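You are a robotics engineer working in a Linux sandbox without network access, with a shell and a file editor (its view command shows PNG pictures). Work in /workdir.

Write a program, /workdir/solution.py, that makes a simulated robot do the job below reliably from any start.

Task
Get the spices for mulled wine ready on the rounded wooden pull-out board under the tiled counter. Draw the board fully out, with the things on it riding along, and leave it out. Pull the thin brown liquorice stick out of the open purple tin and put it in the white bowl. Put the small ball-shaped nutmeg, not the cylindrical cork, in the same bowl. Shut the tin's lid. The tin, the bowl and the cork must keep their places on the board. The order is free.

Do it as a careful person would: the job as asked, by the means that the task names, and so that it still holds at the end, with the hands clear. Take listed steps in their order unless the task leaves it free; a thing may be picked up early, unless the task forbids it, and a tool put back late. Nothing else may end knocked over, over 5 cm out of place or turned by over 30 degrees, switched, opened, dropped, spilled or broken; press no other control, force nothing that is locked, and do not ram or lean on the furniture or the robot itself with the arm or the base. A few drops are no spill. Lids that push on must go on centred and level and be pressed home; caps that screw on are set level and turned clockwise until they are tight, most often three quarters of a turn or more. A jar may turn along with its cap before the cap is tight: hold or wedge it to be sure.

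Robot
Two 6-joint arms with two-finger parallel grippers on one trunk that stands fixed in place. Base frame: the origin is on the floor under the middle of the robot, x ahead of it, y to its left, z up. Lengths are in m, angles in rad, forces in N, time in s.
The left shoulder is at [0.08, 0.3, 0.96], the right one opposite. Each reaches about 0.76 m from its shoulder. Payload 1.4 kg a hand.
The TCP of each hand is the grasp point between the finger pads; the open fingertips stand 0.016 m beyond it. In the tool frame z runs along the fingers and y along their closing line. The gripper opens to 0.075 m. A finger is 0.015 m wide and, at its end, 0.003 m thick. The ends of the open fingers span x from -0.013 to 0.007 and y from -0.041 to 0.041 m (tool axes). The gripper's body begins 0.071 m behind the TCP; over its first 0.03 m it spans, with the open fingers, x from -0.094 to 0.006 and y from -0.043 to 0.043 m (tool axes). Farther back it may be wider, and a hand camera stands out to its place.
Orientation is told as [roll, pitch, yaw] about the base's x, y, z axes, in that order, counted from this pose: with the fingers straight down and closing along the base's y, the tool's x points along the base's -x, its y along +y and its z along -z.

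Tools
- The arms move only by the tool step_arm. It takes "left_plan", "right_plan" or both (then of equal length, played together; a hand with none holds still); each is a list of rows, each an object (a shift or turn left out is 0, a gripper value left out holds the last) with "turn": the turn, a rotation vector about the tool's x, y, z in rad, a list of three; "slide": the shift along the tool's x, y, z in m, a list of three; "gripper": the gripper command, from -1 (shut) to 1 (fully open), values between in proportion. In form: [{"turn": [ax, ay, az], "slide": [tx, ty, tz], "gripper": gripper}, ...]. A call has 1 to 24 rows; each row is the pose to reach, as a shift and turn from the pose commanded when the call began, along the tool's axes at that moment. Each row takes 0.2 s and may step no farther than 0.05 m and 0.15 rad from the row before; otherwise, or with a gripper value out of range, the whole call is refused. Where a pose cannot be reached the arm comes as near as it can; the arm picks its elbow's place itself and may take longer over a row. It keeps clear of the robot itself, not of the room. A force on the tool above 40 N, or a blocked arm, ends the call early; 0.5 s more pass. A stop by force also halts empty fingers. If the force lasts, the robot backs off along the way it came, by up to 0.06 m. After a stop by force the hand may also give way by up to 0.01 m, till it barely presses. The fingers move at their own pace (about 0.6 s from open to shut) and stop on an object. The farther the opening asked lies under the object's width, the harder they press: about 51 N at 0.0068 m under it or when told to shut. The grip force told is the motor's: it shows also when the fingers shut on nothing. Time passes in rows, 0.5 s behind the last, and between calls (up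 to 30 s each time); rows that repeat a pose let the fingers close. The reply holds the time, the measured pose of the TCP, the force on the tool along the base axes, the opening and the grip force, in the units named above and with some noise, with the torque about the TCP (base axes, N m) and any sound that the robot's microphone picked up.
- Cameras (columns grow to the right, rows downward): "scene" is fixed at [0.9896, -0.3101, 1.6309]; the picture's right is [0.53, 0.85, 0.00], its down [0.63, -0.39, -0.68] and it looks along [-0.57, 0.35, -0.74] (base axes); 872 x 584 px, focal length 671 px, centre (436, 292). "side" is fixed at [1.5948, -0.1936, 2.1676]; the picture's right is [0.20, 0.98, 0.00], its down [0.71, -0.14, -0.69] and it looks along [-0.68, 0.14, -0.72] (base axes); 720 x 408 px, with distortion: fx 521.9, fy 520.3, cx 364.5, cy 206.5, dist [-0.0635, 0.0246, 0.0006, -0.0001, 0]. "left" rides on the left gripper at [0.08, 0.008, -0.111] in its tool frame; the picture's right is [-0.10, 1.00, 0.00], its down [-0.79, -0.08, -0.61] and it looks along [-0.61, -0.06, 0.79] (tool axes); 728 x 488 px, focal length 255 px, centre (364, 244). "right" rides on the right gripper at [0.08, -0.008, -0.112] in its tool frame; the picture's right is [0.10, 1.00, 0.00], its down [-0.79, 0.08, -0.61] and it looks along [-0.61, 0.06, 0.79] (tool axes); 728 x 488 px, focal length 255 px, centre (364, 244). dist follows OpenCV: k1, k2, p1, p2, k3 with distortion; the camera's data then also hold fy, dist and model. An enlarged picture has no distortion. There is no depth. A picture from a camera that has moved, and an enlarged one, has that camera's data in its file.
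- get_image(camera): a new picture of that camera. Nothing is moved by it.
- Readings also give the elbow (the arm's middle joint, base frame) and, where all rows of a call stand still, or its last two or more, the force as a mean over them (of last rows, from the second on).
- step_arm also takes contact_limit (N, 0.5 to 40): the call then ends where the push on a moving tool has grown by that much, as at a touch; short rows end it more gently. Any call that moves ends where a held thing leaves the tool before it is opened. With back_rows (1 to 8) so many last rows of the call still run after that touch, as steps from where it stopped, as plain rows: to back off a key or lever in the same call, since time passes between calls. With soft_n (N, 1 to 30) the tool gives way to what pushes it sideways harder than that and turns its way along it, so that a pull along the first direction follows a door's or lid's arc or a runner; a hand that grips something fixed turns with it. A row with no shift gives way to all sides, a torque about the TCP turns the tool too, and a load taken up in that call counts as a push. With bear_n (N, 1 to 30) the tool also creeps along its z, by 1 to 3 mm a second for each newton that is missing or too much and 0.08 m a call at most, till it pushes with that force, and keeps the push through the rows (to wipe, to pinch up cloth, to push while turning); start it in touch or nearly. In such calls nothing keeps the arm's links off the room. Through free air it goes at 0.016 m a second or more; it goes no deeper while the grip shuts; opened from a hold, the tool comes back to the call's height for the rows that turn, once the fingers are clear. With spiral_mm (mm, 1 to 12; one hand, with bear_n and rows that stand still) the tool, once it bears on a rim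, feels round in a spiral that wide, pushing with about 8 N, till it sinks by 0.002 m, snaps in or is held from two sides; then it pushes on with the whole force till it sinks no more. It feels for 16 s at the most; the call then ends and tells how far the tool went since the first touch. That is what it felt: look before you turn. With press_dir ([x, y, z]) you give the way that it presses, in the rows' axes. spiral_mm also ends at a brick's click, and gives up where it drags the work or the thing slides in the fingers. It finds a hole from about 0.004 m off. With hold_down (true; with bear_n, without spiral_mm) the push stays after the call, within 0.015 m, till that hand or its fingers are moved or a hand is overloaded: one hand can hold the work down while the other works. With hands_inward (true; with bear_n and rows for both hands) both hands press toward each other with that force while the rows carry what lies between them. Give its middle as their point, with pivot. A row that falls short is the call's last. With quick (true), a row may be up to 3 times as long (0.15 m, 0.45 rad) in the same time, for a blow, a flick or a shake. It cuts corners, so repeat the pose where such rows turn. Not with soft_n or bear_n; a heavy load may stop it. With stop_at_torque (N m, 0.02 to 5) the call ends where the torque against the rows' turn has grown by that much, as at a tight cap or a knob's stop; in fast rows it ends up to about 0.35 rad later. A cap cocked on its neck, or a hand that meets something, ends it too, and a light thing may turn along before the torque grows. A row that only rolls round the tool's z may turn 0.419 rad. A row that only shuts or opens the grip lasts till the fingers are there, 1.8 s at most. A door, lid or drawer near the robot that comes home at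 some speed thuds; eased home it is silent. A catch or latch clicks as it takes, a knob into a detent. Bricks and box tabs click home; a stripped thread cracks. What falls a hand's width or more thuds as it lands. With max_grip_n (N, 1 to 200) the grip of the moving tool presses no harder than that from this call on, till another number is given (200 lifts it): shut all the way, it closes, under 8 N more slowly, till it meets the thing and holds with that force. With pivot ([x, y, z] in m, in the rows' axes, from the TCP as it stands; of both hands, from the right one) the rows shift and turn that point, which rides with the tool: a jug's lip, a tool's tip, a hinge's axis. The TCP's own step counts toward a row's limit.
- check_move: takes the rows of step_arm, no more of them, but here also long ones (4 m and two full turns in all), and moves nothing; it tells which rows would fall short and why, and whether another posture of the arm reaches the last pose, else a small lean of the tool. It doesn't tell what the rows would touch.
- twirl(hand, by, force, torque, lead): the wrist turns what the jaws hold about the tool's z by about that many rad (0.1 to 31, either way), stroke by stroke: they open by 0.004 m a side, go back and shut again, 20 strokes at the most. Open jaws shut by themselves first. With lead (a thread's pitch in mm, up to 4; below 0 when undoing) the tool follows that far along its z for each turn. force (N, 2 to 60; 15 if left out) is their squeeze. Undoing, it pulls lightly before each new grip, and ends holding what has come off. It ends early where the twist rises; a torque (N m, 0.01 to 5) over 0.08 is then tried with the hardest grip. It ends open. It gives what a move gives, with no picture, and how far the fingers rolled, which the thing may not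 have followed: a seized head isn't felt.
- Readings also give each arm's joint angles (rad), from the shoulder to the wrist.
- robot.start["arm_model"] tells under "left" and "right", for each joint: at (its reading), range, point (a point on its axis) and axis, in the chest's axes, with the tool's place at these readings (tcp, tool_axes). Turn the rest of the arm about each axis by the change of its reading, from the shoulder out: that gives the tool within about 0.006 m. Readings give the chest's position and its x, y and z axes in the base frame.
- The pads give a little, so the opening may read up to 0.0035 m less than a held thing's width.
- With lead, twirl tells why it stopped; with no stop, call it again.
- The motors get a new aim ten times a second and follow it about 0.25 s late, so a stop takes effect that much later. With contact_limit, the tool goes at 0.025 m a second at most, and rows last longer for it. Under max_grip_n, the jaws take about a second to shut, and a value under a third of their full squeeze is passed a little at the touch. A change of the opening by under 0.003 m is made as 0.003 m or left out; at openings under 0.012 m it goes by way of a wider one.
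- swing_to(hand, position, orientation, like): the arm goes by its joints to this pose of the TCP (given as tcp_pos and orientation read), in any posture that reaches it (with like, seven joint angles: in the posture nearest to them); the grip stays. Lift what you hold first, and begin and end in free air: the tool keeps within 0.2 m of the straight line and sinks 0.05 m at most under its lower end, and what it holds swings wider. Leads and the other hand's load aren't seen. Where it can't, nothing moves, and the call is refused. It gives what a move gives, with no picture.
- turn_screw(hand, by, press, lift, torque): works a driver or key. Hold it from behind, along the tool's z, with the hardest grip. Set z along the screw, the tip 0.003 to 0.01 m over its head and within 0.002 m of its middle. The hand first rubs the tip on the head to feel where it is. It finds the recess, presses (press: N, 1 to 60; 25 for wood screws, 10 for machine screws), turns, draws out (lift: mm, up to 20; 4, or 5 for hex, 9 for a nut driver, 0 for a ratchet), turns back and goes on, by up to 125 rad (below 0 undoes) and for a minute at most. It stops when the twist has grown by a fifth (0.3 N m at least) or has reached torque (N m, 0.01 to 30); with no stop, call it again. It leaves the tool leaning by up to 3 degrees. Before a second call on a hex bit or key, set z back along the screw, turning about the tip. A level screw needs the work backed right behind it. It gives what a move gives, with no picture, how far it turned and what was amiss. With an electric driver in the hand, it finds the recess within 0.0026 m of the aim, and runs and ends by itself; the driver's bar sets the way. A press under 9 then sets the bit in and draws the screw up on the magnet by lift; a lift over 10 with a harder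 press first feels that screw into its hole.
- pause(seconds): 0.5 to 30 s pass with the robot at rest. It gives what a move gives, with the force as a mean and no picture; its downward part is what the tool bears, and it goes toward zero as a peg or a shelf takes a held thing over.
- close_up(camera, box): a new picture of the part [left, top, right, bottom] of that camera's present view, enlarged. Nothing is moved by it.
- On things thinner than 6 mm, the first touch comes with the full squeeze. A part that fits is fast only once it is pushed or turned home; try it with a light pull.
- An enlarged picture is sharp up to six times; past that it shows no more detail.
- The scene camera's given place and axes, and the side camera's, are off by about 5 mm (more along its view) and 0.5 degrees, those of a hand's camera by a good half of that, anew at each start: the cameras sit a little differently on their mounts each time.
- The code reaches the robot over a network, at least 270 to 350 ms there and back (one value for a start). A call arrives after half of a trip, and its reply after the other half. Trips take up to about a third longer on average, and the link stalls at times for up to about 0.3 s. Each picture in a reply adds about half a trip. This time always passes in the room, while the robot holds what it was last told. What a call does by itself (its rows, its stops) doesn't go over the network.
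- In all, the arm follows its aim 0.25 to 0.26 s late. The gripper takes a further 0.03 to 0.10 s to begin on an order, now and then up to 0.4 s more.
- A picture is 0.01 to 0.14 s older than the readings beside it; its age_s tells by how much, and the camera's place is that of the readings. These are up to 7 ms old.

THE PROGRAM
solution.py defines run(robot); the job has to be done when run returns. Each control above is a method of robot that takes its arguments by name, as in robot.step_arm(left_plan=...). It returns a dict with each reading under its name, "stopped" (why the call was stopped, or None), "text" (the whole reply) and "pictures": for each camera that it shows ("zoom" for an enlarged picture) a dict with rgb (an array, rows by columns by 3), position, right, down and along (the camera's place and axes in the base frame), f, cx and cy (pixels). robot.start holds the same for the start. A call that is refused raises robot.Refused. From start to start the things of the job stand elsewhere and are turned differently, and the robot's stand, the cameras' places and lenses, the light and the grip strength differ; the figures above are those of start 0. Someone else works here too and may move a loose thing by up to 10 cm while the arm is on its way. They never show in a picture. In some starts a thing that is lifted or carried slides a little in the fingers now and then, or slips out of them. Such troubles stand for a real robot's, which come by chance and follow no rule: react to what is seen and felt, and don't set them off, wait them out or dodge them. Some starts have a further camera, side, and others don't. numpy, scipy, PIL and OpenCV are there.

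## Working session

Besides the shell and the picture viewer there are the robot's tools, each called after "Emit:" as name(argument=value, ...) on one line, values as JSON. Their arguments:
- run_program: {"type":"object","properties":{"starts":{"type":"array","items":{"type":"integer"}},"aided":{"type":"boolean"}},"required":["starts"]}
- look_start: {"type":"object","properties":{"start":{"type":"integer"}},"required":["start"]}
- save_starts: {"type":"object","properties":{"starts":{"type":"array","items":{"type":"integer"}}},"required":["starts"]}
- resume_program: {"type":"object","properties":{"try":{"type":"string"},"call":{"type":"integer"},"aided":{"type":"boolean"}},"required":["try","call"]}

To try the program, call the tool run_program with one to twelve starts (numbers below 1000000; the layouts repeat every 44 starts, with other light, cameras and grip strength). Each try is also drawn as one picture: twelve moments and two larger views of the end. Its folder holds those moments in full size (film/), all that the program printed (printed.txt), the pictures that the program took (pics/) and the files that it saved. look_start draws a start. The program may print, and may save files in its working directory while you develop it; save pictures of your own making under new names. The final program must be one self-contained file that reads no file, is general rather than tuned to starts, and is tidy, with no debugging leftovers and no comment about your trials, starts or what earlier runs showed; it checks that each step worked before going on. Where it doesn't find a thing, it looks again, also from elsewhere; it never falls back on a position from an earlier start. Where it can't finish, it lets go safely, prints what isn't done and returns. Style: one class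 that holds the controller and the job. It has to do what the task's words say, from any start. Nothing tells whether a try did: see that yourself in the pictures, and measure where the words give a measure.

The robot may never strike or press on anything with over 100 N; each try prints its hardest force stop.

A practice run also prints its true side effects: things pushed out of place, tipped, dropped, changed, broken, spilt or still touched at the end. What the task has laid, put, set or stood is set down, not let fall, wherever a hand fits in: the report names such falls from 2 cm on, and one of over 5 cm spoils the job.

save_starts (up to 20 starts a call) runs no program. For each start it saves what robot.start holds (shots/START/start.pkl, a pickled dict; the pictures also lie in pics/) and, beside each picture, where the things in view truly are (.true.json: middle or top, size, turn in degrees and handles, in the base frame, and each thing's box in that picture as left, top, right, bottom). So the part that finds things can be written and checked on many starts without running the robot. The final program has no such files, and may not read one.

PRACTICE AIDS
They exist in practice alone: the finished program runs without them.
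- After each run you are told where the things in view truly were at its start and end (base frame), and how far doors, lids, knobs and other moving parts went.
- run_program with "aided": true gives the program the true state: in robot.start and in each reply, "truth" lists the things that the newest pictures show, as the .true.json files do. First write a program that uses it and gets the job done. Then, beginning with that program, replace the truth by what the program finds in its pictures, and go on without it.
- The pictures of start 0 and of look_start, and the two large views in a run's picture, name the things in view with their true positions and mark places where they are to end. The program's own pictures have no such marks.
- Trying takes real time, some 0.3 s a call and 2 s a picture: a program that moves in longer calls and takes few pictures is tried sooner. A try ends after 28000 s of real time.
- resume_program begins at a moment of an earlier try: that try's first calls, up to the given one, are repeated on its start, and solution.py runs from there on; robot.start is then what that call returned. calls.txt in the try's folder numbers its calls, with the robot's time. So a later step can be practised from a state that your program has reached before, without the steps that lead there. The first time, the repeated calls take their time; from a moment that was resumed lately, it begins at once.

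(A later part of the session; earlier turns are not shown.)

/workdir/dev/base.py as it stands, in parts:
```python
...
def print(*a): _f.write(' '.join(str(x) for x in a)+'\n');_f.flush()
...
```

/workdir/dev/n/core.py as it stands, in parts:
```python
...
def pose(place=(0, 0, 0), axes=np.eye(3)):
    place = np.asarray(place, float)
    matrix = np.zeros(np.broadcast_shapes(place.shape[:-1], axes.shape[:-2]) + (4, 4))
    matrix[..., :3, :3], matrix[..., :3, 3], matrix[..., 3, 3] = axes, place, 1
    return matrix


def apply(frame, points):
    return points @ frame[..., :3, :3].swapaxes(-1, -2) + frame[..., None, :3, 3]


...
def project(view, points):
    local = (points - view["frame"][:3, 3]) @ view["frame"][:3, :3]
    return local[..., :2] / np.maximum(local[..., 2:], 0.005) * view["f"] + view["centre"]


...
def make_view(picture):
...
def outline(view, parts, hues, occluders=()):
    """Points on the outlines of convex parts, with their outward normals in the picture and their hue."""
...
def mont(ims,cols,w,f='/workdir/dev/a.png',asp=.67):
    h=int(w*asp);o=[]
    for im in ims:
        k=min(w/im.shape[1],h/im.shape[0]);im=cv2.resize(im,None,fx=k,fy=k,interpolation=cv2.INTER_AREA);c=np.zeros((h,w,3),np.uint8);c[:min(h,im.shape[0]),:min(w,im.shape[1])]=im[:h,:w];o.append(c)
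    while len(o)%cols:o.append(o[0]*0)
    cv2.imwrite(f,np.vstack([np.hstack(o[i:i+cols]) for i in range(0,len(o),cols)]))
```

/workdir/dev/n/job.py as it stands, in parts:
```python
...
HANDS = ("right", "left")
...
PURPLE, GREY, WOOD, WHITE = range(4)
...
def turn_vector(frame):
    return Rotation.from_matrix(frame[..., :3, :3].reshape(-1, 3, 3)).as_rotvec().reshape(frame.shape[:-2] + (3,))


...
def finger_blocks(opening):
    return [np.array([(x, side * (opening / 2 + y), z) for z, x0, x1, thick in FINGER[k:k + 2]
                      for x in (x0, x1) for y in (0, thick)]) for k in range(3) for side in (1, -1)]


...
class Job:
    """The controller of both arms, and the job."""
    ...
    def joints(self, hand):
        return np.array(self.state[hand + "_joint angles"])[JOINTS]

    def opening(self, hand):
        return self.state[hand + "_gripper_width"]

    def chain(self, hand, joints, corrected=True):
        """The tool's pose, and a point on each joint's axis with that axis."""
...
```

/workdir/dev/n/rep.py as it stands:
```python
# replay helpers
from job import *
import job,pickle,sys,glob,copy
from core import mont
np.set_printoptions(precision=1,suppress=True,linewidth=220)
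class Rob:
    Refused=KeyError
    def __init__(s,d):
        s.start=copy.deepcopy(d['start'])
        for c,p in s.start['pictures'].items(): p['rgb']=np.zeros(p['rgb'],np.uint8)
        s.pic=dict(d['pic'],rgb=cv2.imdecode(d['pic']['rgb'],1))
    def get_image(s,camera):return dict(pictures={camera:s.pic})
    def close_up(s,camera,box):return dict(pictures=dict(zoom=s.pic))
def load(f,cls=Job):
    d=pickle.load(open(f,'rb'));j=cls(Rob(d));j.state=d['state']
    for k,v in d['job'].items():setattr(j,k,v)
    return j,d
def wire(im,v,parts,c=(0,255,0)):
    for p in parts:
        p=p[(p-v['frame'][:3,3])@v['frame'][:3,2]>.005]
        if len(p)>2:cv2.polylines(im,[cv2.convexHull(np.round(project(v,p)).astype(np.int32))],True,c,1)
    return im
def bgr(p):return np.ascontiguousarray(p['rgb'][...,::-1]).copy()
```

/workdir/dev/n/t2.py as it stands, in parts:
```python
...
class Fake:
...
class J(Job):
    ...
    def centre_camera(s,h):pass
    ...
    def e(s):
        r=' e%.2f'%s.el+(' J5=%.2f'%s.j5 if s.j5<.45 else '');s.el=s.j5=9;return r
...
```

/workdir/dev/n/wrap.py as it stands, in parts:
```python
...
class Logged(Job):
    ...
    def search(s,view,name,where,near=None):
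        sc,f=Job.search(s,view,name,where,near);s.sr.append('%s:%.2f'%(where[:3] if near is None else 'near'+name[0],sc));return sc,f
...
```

View /workdir/dev/a.png

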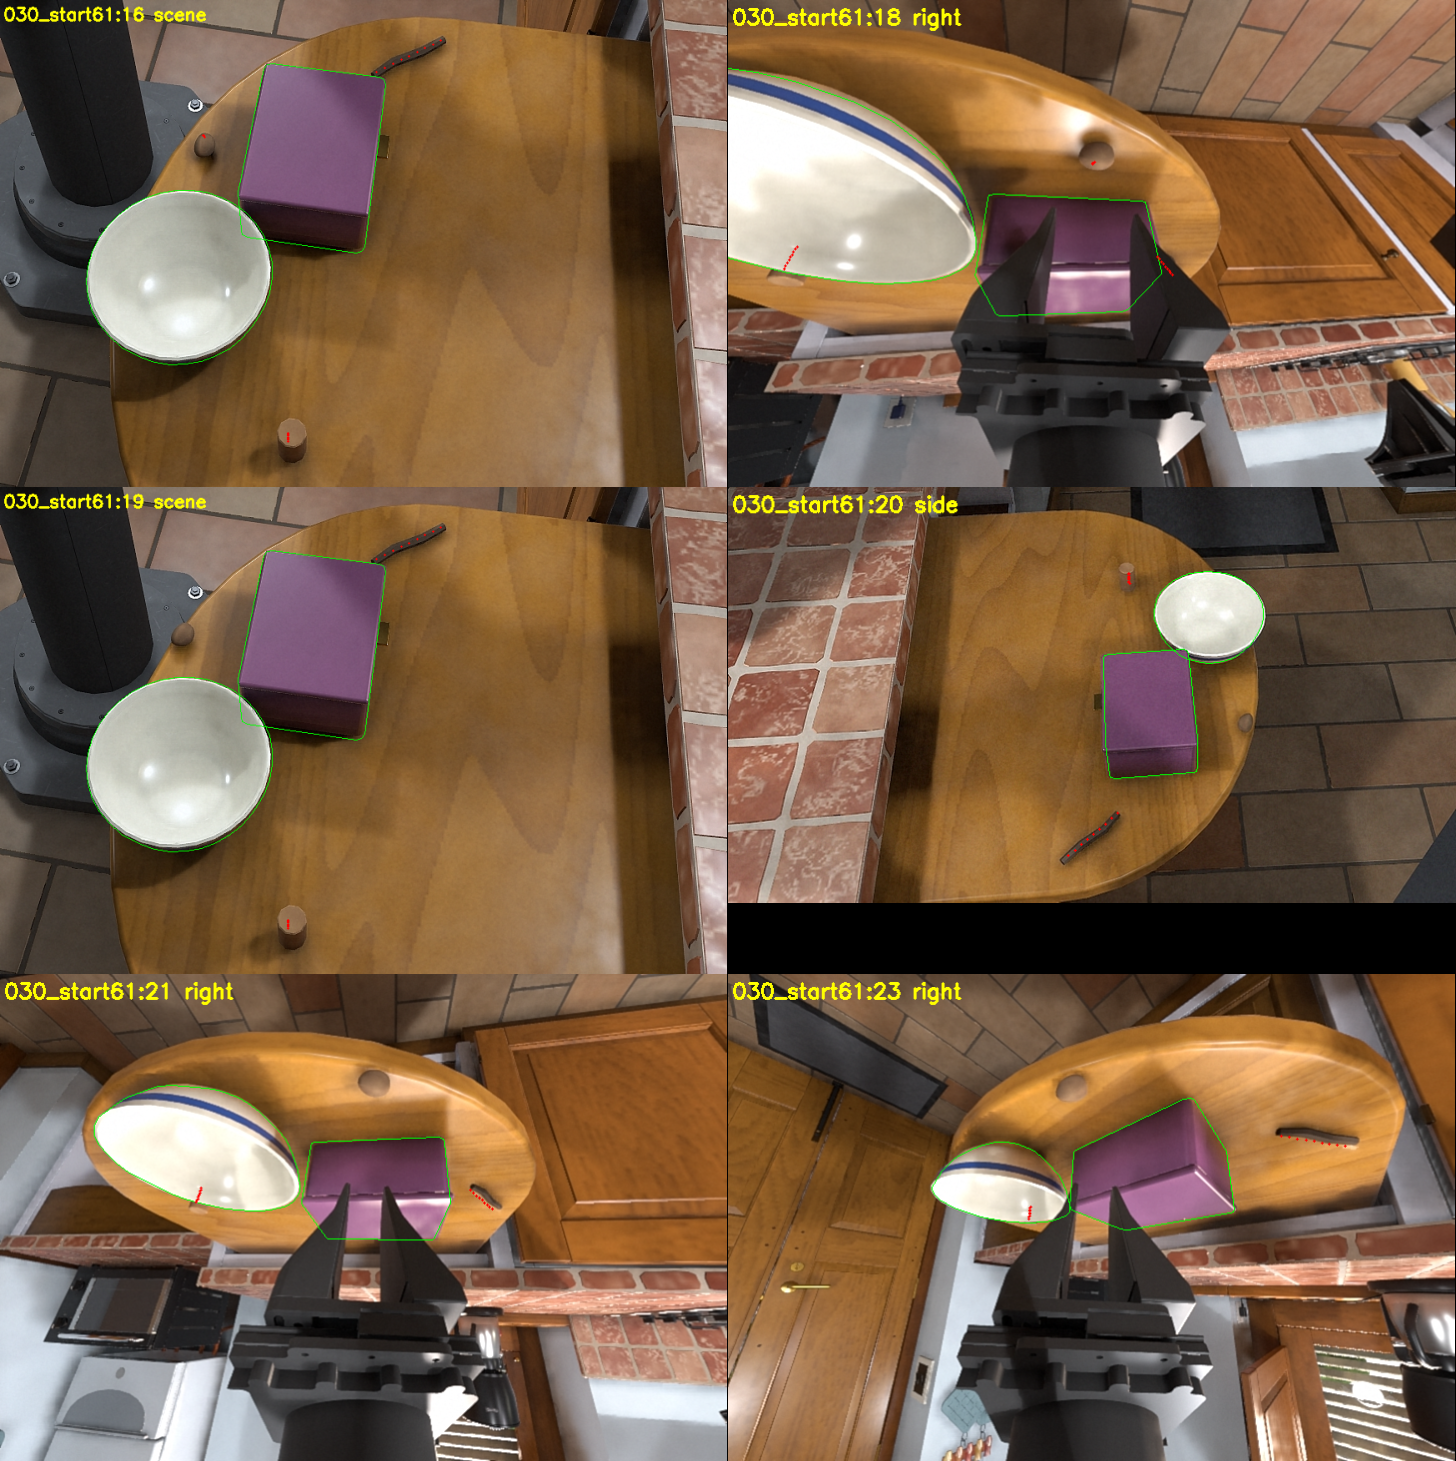

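```bash
cd /workdir; cat > dev/n/gm.py <<'E'
import glob,re,sys
for pat in sys.argv[1:]:
  for r in sorted(glob.glob('/workdir/runs/'+pat)):
    try:L=open(r+'/log.txt').read().split('\n')
    except:continue
    for i,l in enumerate(L):
        if 'grasp miss' in l and i>3:
            rec=[x for x in L[max(0,i-8):i] if ' rec ' in x];pr=[x for x in L[i-3:i] if 'press' in x];g=[x for x in L[i-2:i] if 'grip' in x];pl=[x for x in L[max(0,i-10):i] if ' plan ' in x]
            if rec and pr and g and pl:
                print(r.split('/')[-1][:12].ljust(12),' '.join(pl[-1].split()[3:]).ljust(30),'w',g[-1].split()[6],l[l.index('miss'):l.index(']')+1].ljust(24),rec[-1][rec[-1].find('err'):][:20].ljust(20),pr[-1][pr[-1].index('d ['):])
E
python3 dev/n/gm.py '025_*' '029_*' '030_*' > /tmp/gm.txt; grep nutmeg /tmp/gm.txt; echo; grep stick /tmp/gm.txt
```

```text
025_start18  right nutmeg board 11 tilt 28  w 0.0237 miss [-0.9  2.8  3.7]    err [-5. -5.  1.]    d [ 1.5  1.1 -8.7] tips 798.0 F [-0.3 -0.7  4.8]
025_start20  right nutmeg board 12 tilt 22  w 0.0219 miss [-1.1 -2.2  3.6]    err [-1. -4.  1.]    d [  0.2   0.7 -10. ] tips 798.1 F [ 1.1 -0.2  4.9]
025_start23  right nutmeg board 12 tilt 22  w 0.0185 miss [ 0.2 -0.1  2.4]    err [ 1. -4.  1.]    d [-0.7  0.8 -6.9] tips 798.9 F [-1.4 -0.4  4.7]
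025_start24  right nutmeg board 12 tilt 21  w 0.0200 miss [-0.9 -0.   0.9]    err [-2. -4.  1.]    d [ 2.2  1.3 -3.6] tips 799.5 F [-0.5  0.5  5.1]
025_start26  right nutmeg board 12 tilt 22  w 0.0181 miss [-5.2 -1.5 -4.9]    err [-2. -2.  1.]    d [ 0.1 -0.3 -0.9] tips 807.2 F [-1.3 -0.7  6.2]
025_start27  right nutmeg board 12 tilt 21  w 0.0240 miss [-5.7  0.8 -5.7]    err [-4. -6.  1.]    d [ 0.5  0.2 -3.1] tips 807.4 F [0.  2.5 5.3]
025_start28  right nutmeg board 11 tilt 28  w 0.0237 miss [-1.   1.5  0.6]    err [-2. -7.  1.]    d [-0.5  0.8 -5.8] tips 800.0 F [-0.3 -0.4  4.9]
025_start29  right nutmeg board 12 tilt 22  w 0.0215 miss [0.9 0.  3.8]       err [-0. -5.  1.]    d [-0.3 -0.6 -7.3] tips 798.1 F [-0.3 -0.2  5.3]
025_start30  right nutmeg board 12 tilt 22  w 0.0190 miss [-0.9  0.7  5.3]    err [ 1. -5.  1.]    d [ 3.1  2.4 -6.6] tips 797.3 F [1.3 1.  4.7]
025_start31  right nutmeg board 12 tilt 22  w 0.0230 miss [-0.3 -1.3 -3.1]    err [-2. -3.  1.]    d [ 0.1  0.1 -0.6] tips 804.7 F [1.8 0.6 5.5]
025_start7   right nutmeg board 12 tilt 22  w 0.0178 miss [-1.5 -1.  -0.3]    err [-0. -4.  1.]    d [-0.9  0.6 -4.2] tips 802.3 F [1.6 0.4 5.3]
029_start16  right nutmeg board 12 tilt 21  w 0.0192 miss [-3.6 -1.4 -7. ]    err [-2. -5.  1.]    d [0.1 0.2 0. ] tips 807.3 F [-1.3 -0.9  5.1]
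029_start45  right nutmeg board 12 tilt 21  w 0.0180 miss [-4.2 -0.1  3.4]    err [-3. -2.  1.]    d [  1.4   0.7 -11.6] tips 798.7 F [0.1 0.7 5.3]
029_start46  right nutmeg board 12 tilt 22  w 0.0218 miss [0.9 0.4 1.7]       err [ 1. -5.  1.]    d [ 0.1  0.1 -6.7] tips 799.3 F [ 0.4 -0.9  5.6]
029_start49  right nutmeg board 12 tilt 22  w 0.0238 miss [-0.2 -3.   4.8]    err [ 1. -6.  1.]    d [  2.2   1.3 -10.7] tips 797.6 F [ 1.1 -0.4  5.6]
029_start53  right nutmeg board 12 tilt 21  w 0.0238 miss [-5.1 -1.4  1.9]    err [-0. -5.  1.]    d [ 1.6  2.  -7.5] tips 801.5 F [-1.3 -0.7  3.1]
029_start54  right nutmeg board 12 tilt 22  w 0.0174 miss [1.7 0.1 4.8]       err [-0. -4.  1.]    d [ 0.2  0.6 -7.6] tips 797.2 F [ 0.5 -1.1  6.4]
029_start57  right nutmeg board 12 tilt 21  w 0.0230 miss [-5.5 -1.7 -5.5]    err [-4. -4.  1.]    d [ 0.9  0.5 -4.7] tips 807.3 F [-2.1 -0.8  4.4]
029_start60  right nutmeg board 12 tilt 21  w 0.0186 miss [-4.   0.5 -1.8]    err [-2. -5.  1.]    d [ 1.3  2.  -5. ] tips 803.8 F [-0.7 -1.3  4. ]
029_start66  right nutmeg board 12 tilt 22  w 0.0211 miss [ 0.9 -2.9  4.1]    err [-1. -4.  1.]    d [ -0.1  -0.  -11.5] tips 797.7 F [-0.1  0.1  5.1]
029_start69  right nutmeg board 12 tilt 21  w 0.0225 miss [-7.4 -1.2 -4.7]    err [-1. -5.  1.]    d [-0.6  0.8 -4.3] tips 806.2 F [-0.9  0.3  5. ]
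029_start71  right nutmeg board 12 tilt 21  w 0.0228 miss [-1.2 -2.2  0.6]    err [-3. -2.  1.]    d [-0.4 -0.2 -6.8] tips 799.7 F [-0.3  1.8  4.6]
029_start72  right nutmeg board 11 tilt 28  w 0.0237 miss [-5.9  1.3 -6.8]    err [-5. -8.  1.]    d [ 0.9  1.  -0.4] tips 808.7 F [-2.3 -2.   5.8]
030_start44  right nutmeg board 12 tilt 22  w 0.0178 miss [-4.1 -1.9  2. ]    err [ 1. -4.  1.]    d [ 0.2  0.2 -7.5] tips 800.7 F [1.7 0.5 5. ]
030_start44  right nutmeg board 12 tilt 22  w 0.0166 miss [0.5 7.  2.1]       err [ 3. -1.  1.]    d [ -0.3  -0.6 -11.2] tips 794.8 F [ 0.2 -0.8  5.9]
030_start47  right nutmeg board 12 tilt 21  w 0.0232 miss [-1.7 -0.2  3.2]    err [-2. -5.  1.]    d [ -0.7  -0.4 -13.2] tips 797.9 F [2.  1.1 4. ]
030_start48  right nutmeg board 12 tilt 21  w 0.0224 miss [-1.8  0.3  1.6]    err [-4. -1.  1.]    d [ 1.4 -0.1 -6.9] tips 799.5 F [1.  1.9 4.7]
030_start48  right nutmeg board 12 tilt 21  w 0.0216 miss [-3.3  1.7  1.8]    err [-4. -1.  0.]    d [ -0.2  -0.2 -14.3] tips 799.4 F [-0.9  1.3  4.7]
030_start50  right nutmeg board 12 tilt 22  w 0.0178 miss [-2.3 -1.1  1.5]    err [-0. -3.  1.]    d [-0.1  1.  -4.1] tips 801.1 F [ 0.6 -0.4  4.9]
030_start52  right nutmeg board 12 tilt 22  w 0.0213 miss [0.2 0.9 0.5]       err [-1. -5.  1.]    d [ 0.2  0.1 -5.2] tips 800.8 F [-0.6 -1.6  5.3]
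030_start52  right nutmeg board 12 tilt 21  w 0.0163 miss [-1.3 -1.1 -0.4]    err [-1. -5.  1.]    d [ 0.1  0.5 -5.5] tips 799.9 F [-1.   0.5  5.3]
030_start56  right nutmeg board 12 tilt 22  w 0.0211 miss [-0.6 -1.5  3. ]    err [ 1. -2.  1.] (u d [  0.5   0.4 -13.9] tips 799.0 F [ 1.2 -0.1  4.7]
030_start58  right nutmeg board 12 tilt 22  w 0.0192 miss [1.9 1.7 6. ]       err [ 0. -4.  1.]    d [ 0.   1.1 -8.9] tips 796.0 F [ 0.8 -1.8  5.1]
030_start59  right nutmeg board 12 tilt 22  w 0.0218 miss [-2.4  0.4  3.7]    err [-5. -6.  1.]    d [ -0.2   1.2 -13.7] tips 799.0 F [-1.   0.9  4. ]
030_start61  right nutmeg board 12 tilt 22  w 0.0000 miss [-7.5 -1.8 -1.5]    err [-3. -3.  1.]    d [ 1.3  0.8 -0.2] tips 806.8 F [-2.2 -2.8  4.4]

025_start16  left stick tin 12 tilt 21      w 0.0092 miss [-1.9 -3.2 -3.2]    err [0. 0. 0.] dyaw  d [-0.7  0.4 -2.1] tips 807.1 F [1.1 0.5 5.5]
025_start18  left stick tin -7 tilt 50      w 0.0088 miss [-3.5 -0.1  3.2]    err [-1.  2.  0.] dy d [ 5.5 -4.1 -1.3] tips 803.8 F [-1.7  1.3  4.1]
025_start18  right stick board 8 tilt 35    w 0.0091 miss [-1.4  0.5  3. ]    err [-4.  3.  0.] dy d [  2.5   1.7 -11.3] tips 800.6 F [2.4 3.3 5.4]
025_start20  left stick tin 12 tilt 21      w 0.0092 miss [-6.6  1.4 -6.2]    err [ 1. -3.  0.] dy d [ 0.4 -0.2 -0.8] tips 811.7 F [ 0.8 -0.8  4.4]
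025_start20  right stick board 15 tilt 21   w 0.0092 miss [-0.9  3.6  0.5]    err [-1. -3.  0.] dy d [  1.4  -0.  -11.1] tips 799.6 F [0.6 1.1 4.3]
025_start23  left stick tin -3 tilt 48      w 0.0092 miss [-10.7   4.5   7. ] err [1. 1. 0.] dyaw  d [ 8.9 -4.9 -2.8] tips 807.2 F [-4.1  1.8  3.6]
025_start23  right stick board 10 tilt 29   w 0.0092 miss [ 0.4 -0.2  2.4]    err [-3. -2.  0.] dy d [ 0.8  0.7 -8.2] tips 798.6 F [1.6 2.8 4.1]
025_start24  left stick tin 11 tilt 21      w 0.0092 miss [-3.  -1.2  1.2]    err [-0.  0.  0.] dy d [ 0.  -0.  -6.2] tips 803.5 F [0.1 0.6 4.5]
025_start24  left stick board 14 tilt 14    w 0.0000 miss [-2.7 -2.6  0. ]    err [-2. -1.  0.] dy d [ 2.8 -0.7 -5.7] tips 800.6 F [-0.4 -0.3  4.2]
025_start24  left stick board 15 tilt 21    w 0.0092 miss [-3.9 -2.6  0.7]    err [-6.  4.  0.] dy d [ 1.1 -0.3 -7.4] tips 801.9 F [-0.4  0.   5.3]
025_start24  right stick board 15 tilt 21   w 0.0092 miss [ 0.2 -1.2  1. ]    err [ 0. -3.  0.] dy d [  0.2  -0.5 -12.7] tips 799.0 F [0.9 1.6 5.2]
025_start26  left stick tin 6 tilt 34       w 0.0090 miss [-5.9  1.2  4.2]    err [ 8. -7.  0.] dy d [  2.1  -1.1 -15.8] tips 803.5 F [ 0.2 -0.1  3.9]
025_start26  right stick board 12 tilt 29   w 0.0092 miss [-4.1 -1.4 -1.4]    err [ 1. -1.  0.] dy d [-1.1  0.5 -7.6] tips 804.8 F [ 1.  -0.1  4.1]
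025_start27  left stick tin -7 tilt 48      w 0.0093 miss [-2.6  1.9 14.2]    err [ 2. -0.  0.] dy d [ 9.4 -6.5 -9.8] tips 796.5 F [-6.9  4.4  3.4]
025_start27  right stick board 15 tilt 21   w 0.0090 miss [-3.  -1.9 -8.5]    err [ -9. -10.   0.] d [0. 0. 0.] tips 809.0 F [-3.  -0.7  5.1]
025_start28  left stick tin 12 tilt 21      w 0.0091 miss [-7.5  0.7 -2.5]    err [ 1. -1.  0.] dy d [ 0.7 -0.4 -4.6] tips 809.6 F [ 2.2 -1.1  4.9]
025_start28  left stick board 15 tilt 21    w 0.0091 miss [-1.8  0.6 -2.8]    err [-3.  3.  0.] dy d [ 0.2 -0.  -2.8] tips 803.3 F [0.  0.2 5.1]
025_start29  left stick tin 3 tilt 39       w 0.0091 miss [-6.5  0.2  5.2]    err [ 5. -4.  0.] dy d [  3.3  -4.1 -16.7] tips 803.9 F [ 0.1 -0.3  3.2]
025_start29  right stick board 15 tilt 21   w 0.0090 miss [-1.1  1.7 -2.6]    err [ 1. -2.  0.] dy d [ 1.6  1.5 -8.6] tips 802.7 F [0.2 1.9 3.8]
025_start30  left stick tin 12 tilt 21      w 0.0090 miss [-1.4 -0.2  4.3]    err [0. 1. 0.] dyaw  d [ 0.7 -1.4 -6.7] tips 800.7 F [1.4 0.5 5.4]
025_start30  left stick board 15 tilt 21    w 0.0092 miss [-2.9  0.6  3.2]    err [-3.  4.  0.] dy d [  0.8  -1.1 -12.6] tips 798.0 F [0.4 0.4 4.8]
025_start30  right stick board 15 tilt 21   w 0.0092 miss [ 1.8 -0.6  1.5]    err [ 1. -2.  0.] dy d [ 0.2  0.1 -6.1] tips 798.5 F [2.3 2.6 5.2]
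025_start31  left stick tin -20 tilt 50     w 0.0091 miss [-8.   2.   8.5]    err [-2.  1.  0.] dy d [ 9.3 -6.6 -6.5] tips 804.9 F [-2.8  0.9  3.9]
025_start31  right stick board 10 tilt 26   w 0.0092 miss [-1.3  4.9  0.2]    err [-4.  2.  0.] dy d [ 0.7  0.6 -7.2] tips 802.8 F [0.3 1.7 5.1]
025_start7   left stick tin 11 tilt 21      w 0.0091 miss [-2.4 -0.4  6.1]    err [ 0. -1.  0.] dy d [  1.   -0.8 -21.7] tips 799.3 F [ 0.4 -1.1  4.7]
025_start7   left stick board 15 tilt 21    w 0.0091 miss [-1.   1.1  4.8]    err [-3.  1.  0.] dy d [ -0.   -0.7 -14.3] tips 796.3 F [ 1.  -0.6  4.5]
025_start7   right stick board 15 tilt 21   w 0.0095 miss [-0.6  0.6 -2. ]    err [-0. -3.  0.] dy d [ 0.2  1.2 -3.1] tips 802.5 F [2.8 2.4 4. ]
029_start16  left stick tin 12 tilt 21      w 0.0092 miss [-3.5 -0.3 -5. ]    err [ 2. -1.  0.] dy d [ 0.2  0.8 -6.4] tips 810.4 F [0.4 0.  4.9]
029_start45  left stick tin 6 tilt 34       w 0.0090 miss [-7.4  0.6  1.3]    err [ 5. -6.  0.] dy d [ 4.4 -2.4 -5.6] tips 807.1 F [ 2.  -0.6  5.2]
029_start45  right stick board 12 tilt 29   w 0.0090 miss [-0.9 -2.3  4.5]    err [-5.  1.  0.] dy d [ 2.1  2.8 -6.4] tips 797.6 F [-6.3 -8.1  2.5]
029_start46  left stick tin 11 tilt 21      w 0.0094 miss [-1.4 -0.9  6.8]    err [1. 0. 0.] dyaw  d [  0.6  -0.3 -14.9] tips 798.5 F [ 1.4 -0.1  4.9]
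029_start49  right stick tin 9 tilt 21      w 0.0091 miss [1.7 2.9 4.2]       err [-1.  2.  0.] dy d [  0.4   0.4 -21.5] tips 799.0 F [2.3 3.5 5.2]
029_start53  left stick tin 11 tilt 21      w 0.0093 miss [-3.6  0.   4.7]    err [ 1. -2.  0.] dy d [  0.6   0.3 -12.4] tips 800.9 F [ 2.3 -1.5  3.5]
029_start53  left stick board 15 tilt 21    w 0.0091 miss [-1.3  2.3  7.3]    err [-3.  3.  0.] dy d [ -0.2   0.1 -18.8] tips 793.8 F [ 0.7 -0.5  4.1]
029_start53  right stick board 15 tilt 21   w 0.0091 miss [ 1.  -1.  -0.5]    err [-4.  0.  0.] dy d [ 2.6  2.5 -5.4] tips 800.2 F [-0.7  0.4  3.9]
029_start54  right stick tin 11 tilt 21     w 0.0093 miss [ 2.5 -1.3  4.9]    err [ 4. -1.  0.] dy d [  1.3   0.7 -11.2] tips 799.1 F [1.4 1.6 3.2]
029_start57  left stick tin 8 tilt 28       w 0.0090 miss [-4.4  0.4  2.4]    err [ 4. -4.  0.] dy d [  3.1  -0.7 -10.6] tips 803.8 F [ 3.5 -2.3  5.3]
029_start57  right stick board 12 tilt 22   w 0.0092 miss [-1.5  2.6 -6.6]    err [ 6. -5.  0.] dy d [0.3 0.3 0.1] tips 808.2 F [4.2 6.2 4.5]
029_start60  left stick tin 13 tilt 21      w 0.0092 miss [-5.9  0.8 -4.3]    err [ 2. -1.  0.] dy d [-0.2 -0.4 -2.8] tips 810.5 F [-0.4 -0.3  6.1]
029_start66  right stick tin 6 tilt 28      w 0.0092 miss [1.3 2.7 2.1]       err [ 4. -1.  0.] dy d [  0.6  -0.4 -17.4] tips 801.2 F [2.9 3.2 4.4]
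029_start69  left stick tin 10 tilt 16      w 0.0092 miss [-1.9  2.9  3.8]    err [ 2. -1.  0.] dy d [ 0.6 -0.2 -8.4] tips 801.3 F [1.1 0.1 4.5]
029_start69  left stick board 13 tilt 14    w 0.0090 miss [-3.6  0.5  3.6]    err [-3.  3.  0.] dy d [  1.1  -0.2 -12. ] tips 798.2 F [4.6 0.4 4.5]
029_start69  right stick board 13 tilt 22   w 0.0095 miss [-2.4 -3.1 -5.1]    err [-3.  1.  0.] dy d [ 0.3  0.2 -1.8] tips 806.7 F [4.1 0.6 4.3]
029_start71  left stick tin -9 tilt 50      w 0.0087 miss [-8.9  0.3 -8.7]    err [ 8. -4.  0.] dy d [ -4.    2.7 -18.9] tips 795.9 F [10.5 -6.4 -2.3]
029_start71  right stick board 15 tilt 21   w 0.0093 miss [1.6 1.6 1.1]       err [-4. -2.  0.] dy d [ -0.7  -0.5 -12.8] tips 798.7 F [0.6 2.2 4.7]
029_start72  left stick tin 10 tilt 21      w 0.0091 miss [-5.7 -1.1 -4.1]    err [1. 1. 0.] dyaw  d [ 0.3 -0.2 -0.7] tips 809.9 F [ 0.8 -0.9  4.9]
029_start72  left stick board 15 tilt 21    w 0.0000 miss [-7.9  1.9 -2.2]    err [-0.  2.  0.] dy d [ 5.8 -0.9 -8.8] tips 805.1 F [ 1.  -0.9  4.1]
029_start72  left stick board 15 tilt 21    w 0.0091 miss [-2.3 -0.3 -3.2]    err [-1.  3.  0.] dy d [-1.2  0.1 -5.7] tips 804.0 F [ 2.1 -0.7  3.3]
030_start44  left stick tin 11 tilt 14      w 0.0091 miss [-0.7  0.5  3.6]    err [-2.  3.  0.] dy d [  0.1  -0.  -10. ] tips 800.2 F [ 1.9 -1.5  5.2]
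030_start44  left stick board -2 tilt 28    w 0.0000 miss [-0.4 -1.7  2.4]    err [1. 4. 0.] dyaw  d [ 0.3 -0.1 -9.5] tips 795.6 F [0.3 0.8 4.5]
030_start44  left stick board -4 tilt 25    w 0.0091 miss [0.  3.6 7.2]       err [-1.  3.  0.] dy d [ -0.9  -0.7 -10.6] tips 794.9 F [3.2 0.1 3.6]
030_start44  right stick board 8 tilt 32    w 0.0000 miss [-1.8 -0.1  6.5]    err [ 0. -4.  0.] dy d [ 3.   1.6 -9.7] tips 799.5 F [-1.8 -0.1  4.2]
030_start44  right stick board 3 tilt 22    w 0.0093 miss [ 0.2 -1.2  1.6]    err [0. 0. 0.] dyaw  d [ 0.8  0.5 -5.2] tips 799.7 F [2.3 0.9 5.2]
030_start47  left stick tin 5 tilt 34       w 0.0088 miss [-5.4 -0.6  4. ]    err [ 4. -3.  0.] dy d [ 4.8 -2.3 -4.6] tips 803.9 F [ 3.4 -1.1  5. ]
030_start47  left stick tin -1 tilt 40      w 0.0092 miss [-5.7  2.   4.4]    err [-1.  4.  0.] dy d [ 5.6 -3.5 -8.4] tips 803.8 F [ 3.7 -0.5  3.5]
030_start47  right stick board 5 tilt 40    w 0.0092 miss [-5.1  4.7  6.2]    err [-6. -1.  0.] dy d [  4.    5.2 -17.3] tips 798.3 F [2.5 5.6 3. ]
030_start48  left stick tin 6 tilt 34       w 0.0090 miss [-2.3  0.2  5.8]    err [ 6. -4.  0.] dy d [  3.   -2.7 -10.2] tips 801.5 F [0.4 0.1 3.3]
030_start48  right stick board 14 tilt 21   w 0.0092 miss [-2.2 -2.5 -0.6]    err [-1.  0.  0.] dy d [ -0.6  -0.5 -13.4] tips 800.9 F [ 0.8 -0.6  4.3]
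030_start50  left stick tin 5 tilt 34       w 0.0089 miss [-7.6 -0.   5.3]    err [ 2. -3.  0.] dy d [ 4.6 -3.7 -3.2] tips 805.1 F [-2.2  1.6  4.2]
030_start50  right stick board 14 tilt 14   w 0.0092 miss [-0.8  3.3 -5.4]    err [-7.  3.  0.] dy d [0. 0. 0.] tips 805.3 F [ 0.1 -0.4  4.5]
030_start52  left stick tin 10 tilt 28      w 0.0091 miss [-2.9 -0.8  3.9]    err [ 2. -2.  0.] dy d [ -0.9  -0.8 -19.2] tips 802.6 F [ 2.2 -1.2  4. ]
030_start52  left stick tin 6 tilt 28       w 0.0091 miss [-1.9 -1.8  2.9]    err [ 1. -1.  0.] dy d [  0.   -0.1 -11.5] tips 802.2 F [2.7 0.3 5.5]
030_start52  right stick board 15 tilt 21   w 0.0091 miss [-0.5  1.3 -2.2]    err [-4. -1.  0.] dy d [0.2 0.3 0. ] tips 802.7 F [-0.2 -3.   4.2]
030_start55  right stick tin 12 tilt 21     w 0.0090 miss [ 0.4  3.  -0.1]    err [0. 1. 0.] dyaw  d [  1.2   1.  -14.7] tips 804.0 F [0.  1.1 5.2]
030_start56  left stick tin 12 tilt 21      w 0.0091 miss [-2.6 -0.2 -0.3]    err [ 0. -1.  0.] dy d [ 0.7  0.1 -3.4] tips 804.9 F [ 1.2 -1.   5. ]
030_start56  left stick tin 4 tilt 21       w 0.0091 miss [-3.2  1.9 -0.2]    err [3. 1. 0.] dyaw  d [ -0.   -1.1 -10.5] tips 805.5 F [1.2 0.1 4.2]
030_start56  left stick board 15 tilt 21    w 0.0091 miss [ 1.3 -2.3  0.1]    err [-1.  3.  0.] dy d [ 0.3 -0.6 -4.1] tips 800.0 F [0.1 1.5 5.1]
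030_start56  right stick board 14 tilt 21   w 0.0091 miss [ 0.4 -2.6  0.8]    err [-0. -3.  0.] dy d [-0.4 -0.3 -7.1] tips 799.3 F [2.3 2.5 4.5]
030_start58  left stick tin 9 tilt 21       w 0.0092 miss [-3.7  0.1  0. ]    err [ 2. -1.  0.] dy d [ 0.5 -0.4 -6.8] tips 805.1 F [ 4.4 -2.9  5.1]
030_start58  right stick board 13 tilt 22   w 0.0090 miss [ 0.1 -0.2  5.9]    err [-2. -0.  0.] dy d [ 0.5  1.4 -6.3] tips 795.7 F [1.3 1.4 4.7]
030_start59  left stick tin 11 tilt 21      w 0.0092 miss [-0.3 -0.4  4.9]    err [-2.  2.  0.] dy d [  0.1  -0.  -10.6] tips 799.6 F [-0.3 -0.4  5.4]
030_start59  right stick board 13 tilt 21   w 0.0092 miss [-2.2  2.   1. ]    err [-5.  1.  0.] dy d [ -0.2  -0.3 -12.3] tips 800.6 F [2.4 4.3 4. ]
030_start61  left stick tin 11 tilt 21      w 0.0093 miss [-2.7 -0.8  2.5]    err [-2.  2.  0.] dy d [  1.    0.  -15.8] tips 802.9 F [ 1.7 -0.4  4.1]
030_start61  left stick board 15 tilt 21    w 0.0093 miss [ 1.  -1.7  2.6]    err [-2.  4.  0.] dy d [-0.1  0.  -9. ] tips 797.2 F [-1.4  0.2  4.2]
030_start61  right stick board 10 tilt 29   w 0.0093 miss [-4.9 -1.3 -2.8]    err [-4.  1.  0.] dy d [ 0.8  0.5 -0.7] tips 805.6 F [-1.8 -1.3  4.5]
```

```bash
cd /workdir/dev/n; cat > cs.py <<'E'
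from rep import *
import re
rows=[]
for r in sorted(glob.glob('/workdir/runs/02[1-9]_*')+glob.glob('/workdir/runs/030_*')):
    try:L=open(r+'/log.txt').read().split('\n');d=pickle.load(open(r+'/v002.pkl','rb'))
    except:continue
    T={'left':[],'right':[]}
    for i,l in enumerate(L):
        if 'grasp miss' in l and i>3:
            pr=[x for x in L[i-3:i] if 'press' in x];pl=[x for x in L[max(0,i-10):i] if ' plan ' in x]
            if pr and pl:
                w=pl[-1].split()
                if float(w[-1])<36:T[w[3]].append(float(re.search(r'tips (\S+)',pr[-1])[1])-800-4*(w[5]=='tin'))
    for h in T:
        if T[h]:rows.append((h,np.mean(T[h]),r.split('/')[-1],d['job']['camera_shift'][h]*1e3,np.array(T[h])))
for x in sorted(rows,key=lambda x:x[:2]):print(x[0],'%.1f'%x[1],*x[2:])
pickle.dump(rows,open('cs.pkl','wb'))
E
python3 cs.py
```

```text
left -5.5 029_start46 [-1.2  2.   2.6] [-5.5]
left -4.7 029_start53 [2.  6.3 2.3] [-3.1 -6.2]
left -4.4 030_start44 [ 0. -0.  0.] [-3.8 -4.4 -5.1]
left -4.4 030_start59 [4.4 1.2 1.2] [-4.4]
left -4.2 025_start7 [0.6 1.3 2.2] [-4.7 -3.7]
left -2.8 021_start0 [ 0. -0.  0.] [-3.4 -2.1]
left -2.6 025_start30 [ 3.7 -2.9 -0.1] [-3.3 -2. ]
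left -2.5 030_start48 [1.8 4.  2.5] [-2.5]
left -2.2 029_start69 [3.7 3.1 1.5] [-2.7 -1.8]
left -2.2 021_start19 [-0.5 -1.   3.6] [-2.2]
left -1.9 030_start61 [-4.5  2.8 -1.5] [-1.1 -2.8]
left -1.6 021_start25 [-2.3  0.5  1.5] [-1.6]
left -1.6 030_start52 [-0.8  1.6  3.8] [-1.4 -1.8]
left -1.5 021_start21 [0.7 3.6 1.5] [-1.5]
left -0.9 021_start15 [ 1.5 -0.7  0.5] [-2.   0.2 -0.9]
left -0.9 021_start17 [0.2 0.2 2.1] [-0.9]
left -0.5 025_start26 [-3.7 -0.7 -0. ] [-0.5]
left -0.2 029_start57 [-1.5  0.  -2.1] [-0.2]
left -0.1 030_start47 [ 0.3 -2.4 -2.7] [-0.1]
left 0.0 021_start3 [-0.6 -2.6  0.2] [0.]
left 0.7 025_start24 [-1.2 -1.1 -3.4] [-0.5  0.6  1.9]
left 0.8 030_start56 [-2.5 -1.1 -0.2] [0.9 1.5 0. ]
left 1.1 030_start50 [ 1.2 -3.9 -2.7] [1.1]
left 1.1 030_start58 [-1.2 -1.  -3. ] [1.1]
left 1.2 021_start24 [-2.  -1.1 -3.2] [0.6 1.7]
left 3.1 025_start16 [ 2.4 -2.   9.6] [3.1]
left 3.1 029_start45 [-0.7  0.  -2.3] [3.1]
left 3.4 021_start20 [-2.8 -1.2 12.1] [3.4]
left 4.4 025_start28 [ 1.4 -1.1 11.5] [5.6 3.3]
left 4.7 021_start16 [ 2.4 -2.   9.6] [5.1 4.2]
left 5.0 029_start72 [ 1.3 -2.   9.2] [5.9 5.1 4. ]
left 6.4 029_start16 [ 2.4 -2.   9.6] [6.4]
left 6.5 029_start60 [ 1.5 -1.9  3.4] [6.5]
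left 7.7 025_start20 [-2.8 -1.2 12.1] [7.7]
right -4.3 021_start3 [1.4 1.8 0.7] [-6.1 -2.5]
right -4.1 030_start58 [ 0.3 -0.1 -1.5] [-4.  -4.3]
right -3.8 029_start54 [0.3 3.1 1.7] [-4.9 -2.8]
right -3.7 029_start49 [ 1.2 -1.  -0.7] [-5.  -2.4]
right -2.5 029_start66 [-2.2 -3.3 -1.7] [-2.8 -2.3]
right -2.1 025_start30 [4.7 1.1 2.1] [-2.7 -1.5]
right -2.1 030_start47 [-1.7  2.9  0.5] [-2.1]
right -1.8 029_start45 [1.5 3.3 1.5] [-1.3 -2.4]
right -1.6 021_start24 [-2.1  2.7 -0.5] [-2.2 -1. ]
right -1.6 021_start19 [-1.5 -1.3  1.3] [-1.8 -1.4]
right -1.3 030_start44 [-2.4  1.7  0.7] [ 0.7 -5.2 -0.5 -0.3]
right -1.2 025_start23 [-2.4 -1.8 -2.6] [-1.1 -1.4]
right -1.1 025_start20 [1.1 1.6 0.6] [-1.9 -0.4]
right -0.9 021_start11 [0.8 2.  0.4] [-1.8 -0.1]
right -0.9 030_start56 [-0.8  2.6 -1. ] [-1.  -0.7]
right -0.8 029_start71 [ 0.3  3.  -1.6] [-0.3 -1.3]
right -0.8 025_start24 [-2.1  2.7 -0.5] [-0.5 -1. ]
right -0.7 029_start46 [-1.3  3.   0.2] [-0.7]
right -0.7 025_start18 [3.4 0.4 3.3] [-2.   0.6]
right -0.2 030_start59 [-0.4  2.3  0.6] [-1.   0.6]
right -0.1 030_start48 [-0.5  3.4  0.1] [-0.5 -0.6  0.9]
right 0.0 025_start28 [ 1.  -1.2 -0.7] [0.]
right 0.0 030_start55 [-1.7  1.6 -0.9] [0.]
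right 0.1 021_start20 [1.1 1.6 0.6] [-1.7  2. ]
right 0.2 021_start0 [-0.4 -1.2 -1.6] [0.1 0.3]
right 0.4 025_start29 [-3.   2.4  1.2] [-1.9  2.7]
right 0.9 029_start53 [-1.3  2.7 -1.1] [1.5 0.2]
right 0.9 021_start23 [-2.4 -1.8 -2.6] [0.1 1.7]
right 1.1 021_start21 [-2.8 -0.2 -0.7] [-1.3  3.5]
right 1.1 030_start52 [-2.  -1.6 -1.5] [ 0.8 -0.1  2.7]
right 2.4 025_start7 [-1.5 -0.1 -0.8] [2.3 2.5]
right 3.2 030_start50 [ 3.2  2.1 -0.1] [1.1 5.3]
right 3.8 025_start31 [ 0. -0.  0.] [4.7 2.8]
right 3.8 029_start60 [-0. -0.  0.] [3.8]
right 6.0 025_start26 [ 0.8 -4.4  5.3] [7.2 4.8]
right 6.1 021_start25 [-3.7 -3.2  9.9] [6.1]
right 6.2 030_start61 [-3.9 -4.5  4.7] [6.8 5.6]
right 6.5 029_start69 [-2.8 -4.9 11.2] [6.2 6.7]
right 7.3 029_start16 [ 2.2 -6.4  7. ] [7.3]
right 7.8 029_start57 [-0.6 -4.   1.5] [7.3 8.2]
right 8.1 021_start17 [-1.9 -5.3  6.8] [8.1]
right 8.2 025_start27 [ 0.6 -4.6  4.9] [7.4 9. ]
right 8.7 029_start72 [-2.2 -3.9  7.9] [8.7]
```

```bash
cd /workdir/dev/n; export OMP_NUM_THREADS=1 OPENBLAS_NUM_THREADS=1; cat > cc1.py <<'E'
from rep import *
from t2 import Fake
ims=[]
for a in sys.argv[1:]:
    h={'l':'left','r':'right'}[a[0]];n=int(a[1:]);j=Job(Fake(n));j.centre_camera(h)
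    p=j.robot.start['pictures'][h];v=make_view(p);im=cv2.resize(bgr(p),None,fx=2,fy=2,interpolation=cv2.INTER_CUBIC)
    im=(255*(im/255.)**.6).astype(np.uint8)
    tool=j.chain(h,j.joints(h),False)[0]
    for sh,c in((np.zeros(3),(0,255,0)),(j.camera_shift[h],(0,0,255))):
        w=dict(v,frame=v['frame']@pose(sh));e=outline(v,[apply(tool,b) for b in finger_blocks(j.opening(h))[:4]],[GREY]*4)
        for q in project(w,e[0]):cv2.circle(im,tuple(int(round(x)) for x in (q+.5)*2-.5),1,c,-1)
    im=im[380:860,370:1090].copy();cv2.putText(im,a+str(j.camera_shift[h]*1e3),(4,24),0,.7,(0,255,255),2);ims.append(im)
mont(ims,2,720)
E
python3 cc1.py r16 r17 l16 l20 r31 r3; cat core.py | grep -n "def mont" -A12
```

```text
145:def mont(ims,cols,w,f='/workdir/dev/a.png',asp=.67):
146-    h=int(w*asp);o=[]
147-    for im in ims:
148-        k=min(w/im.shape[1],h/im.shape[0]);im=cv2.resize(im,None,fx=k,fy=k,interpolation=cv2.INTER_AREA);c=np.zeros((h,w,3),np.uint8);c[:min(h,im.shape[0]),:min(w,im.shape[1])]=im[:h,:w];o.append(c)
149-    while len(o)%cols:o.append(o[0]*0)
150-    cv2.imwrite(f,np.vstack([np.hstack(o[i:i+cols]) for i in range(0,len(o),cols)]))
```

View /workdir/dev/a.png

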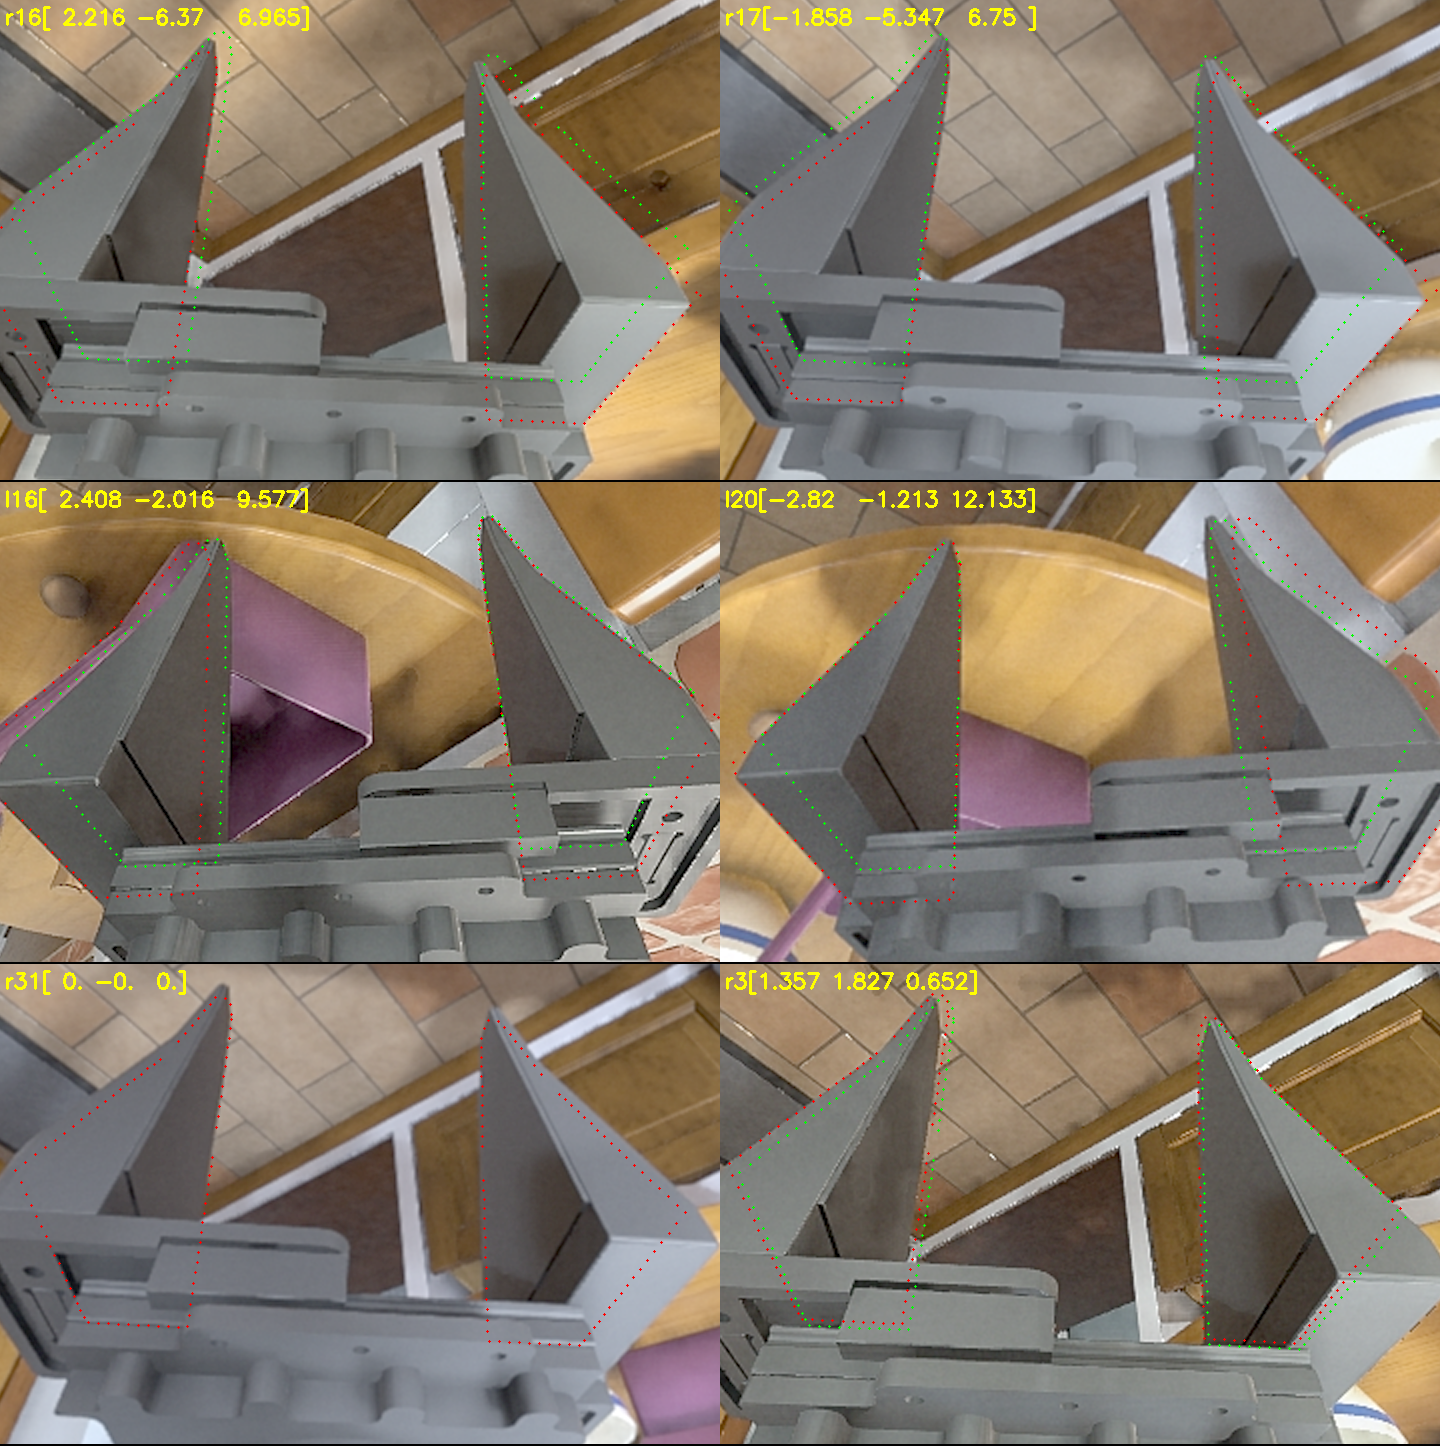

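```bash
cd /workdir/dev/n; export OMP_NUM_THREADS=1 OPENBLAS_NUM_THREADS=1; ls /workdir/runs/030_start61/pics | head -12; cat > cc2.py <<'E'
from rep import *
from t2 import Fake
for n in range(0,32,4):
    j=Job(Fake(n))
    for h in HANDS:
        p=j.robot.start['pictures'][h];v=make_view(p);tool=j.chain(h,j.joints(h),False)[0];c=inv(tool)@v['frame']
        print(n,h,c[:3,3]*1e3,np.degrees(turn_vector(c)),p['f'],p['rgb'].shape,j.opening(h))
E
python3 cc2.py
```

```text
000_left.json
000_left.png
000_right.json
000_right.png
000_scene.json
000_scene.png
000_side.json
000_side.png
003_zoom.json
003_zoom.png
005_zoom.json
005_zoom.png
0 right [  79.699   -8.68  -112.029] [-30.538 -27.721  81.144] 254.9 (488, 728, 3) 0.075
0 left [  78.727    8.892 -111.471] [-28.274 -31.392  91.739] 254.9 (488, 728, 3) 0.075
4 right [  80.252   -8.687 -112.217] [-30.58  -27.763  81.202] 254.9 (488, 728, 3) 0.0749
4 left [  78.721    9.275 -111.18 ] [-28.474 -31.425  91.858] 254.9 (488, 728, 3) 0.0749
8 right [  79.711   -7.106 -112.113] [-30.631 -27.678  81.076] 254.9 (488, 728, 3) 0.075
8 left [  81.61     7.689 -111.898] [-28.549 -31.375  91.765] 254.9 (488, 728, 3) 0.075
12 right [  79.751   -7.403 -112.298] [-30.622 -27.521  81.001] 254.9 (488, 728, 3) 0.075
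12 left [  82.05     7.524 -111.561] [-28.413 -31.358  91.774] 254.9 (488, 728, 3) 0.075
16 right [  79.559   -8.223 -111.917] [-30.625 -27.765  81.045] 254.9 (488, 728, 3) 0.0751
16 left [  79.695   10.117 -111.116] [-28.496 -31.441  91.68 ] 254.9 (488, 728, 3) 0.0751
20 right [  80.217   -7.325 -111.869] [-30.606 -27.669  81.139] 254.9 (488, 728, 3) 0.075
20 left [  80.941    6.466 -111.206] [-28.442 -31.293  91.726] 254.9 (488, 728, 3) 0.075
24 right [  79.74    -7.886 -112.159] [-30.503 -27.768  81.115] 254.9 (488, 728, 3) 0.0751
24 left [  80.506    9.565 -111.36 ] [-28.474 -31.585  91.74 ] 254.9 (488, 728, 3) 0.0751
28 right [  80.475   -8.407 -111.704] [-30.52  -27.793  80.969] 254.9 (488, 728, 3) 0.0749
28 left [  78.664    8.547 -111.384] [-28.354 -31.397  91.675] 254.9 (488, 728, 3) 0.0749
```

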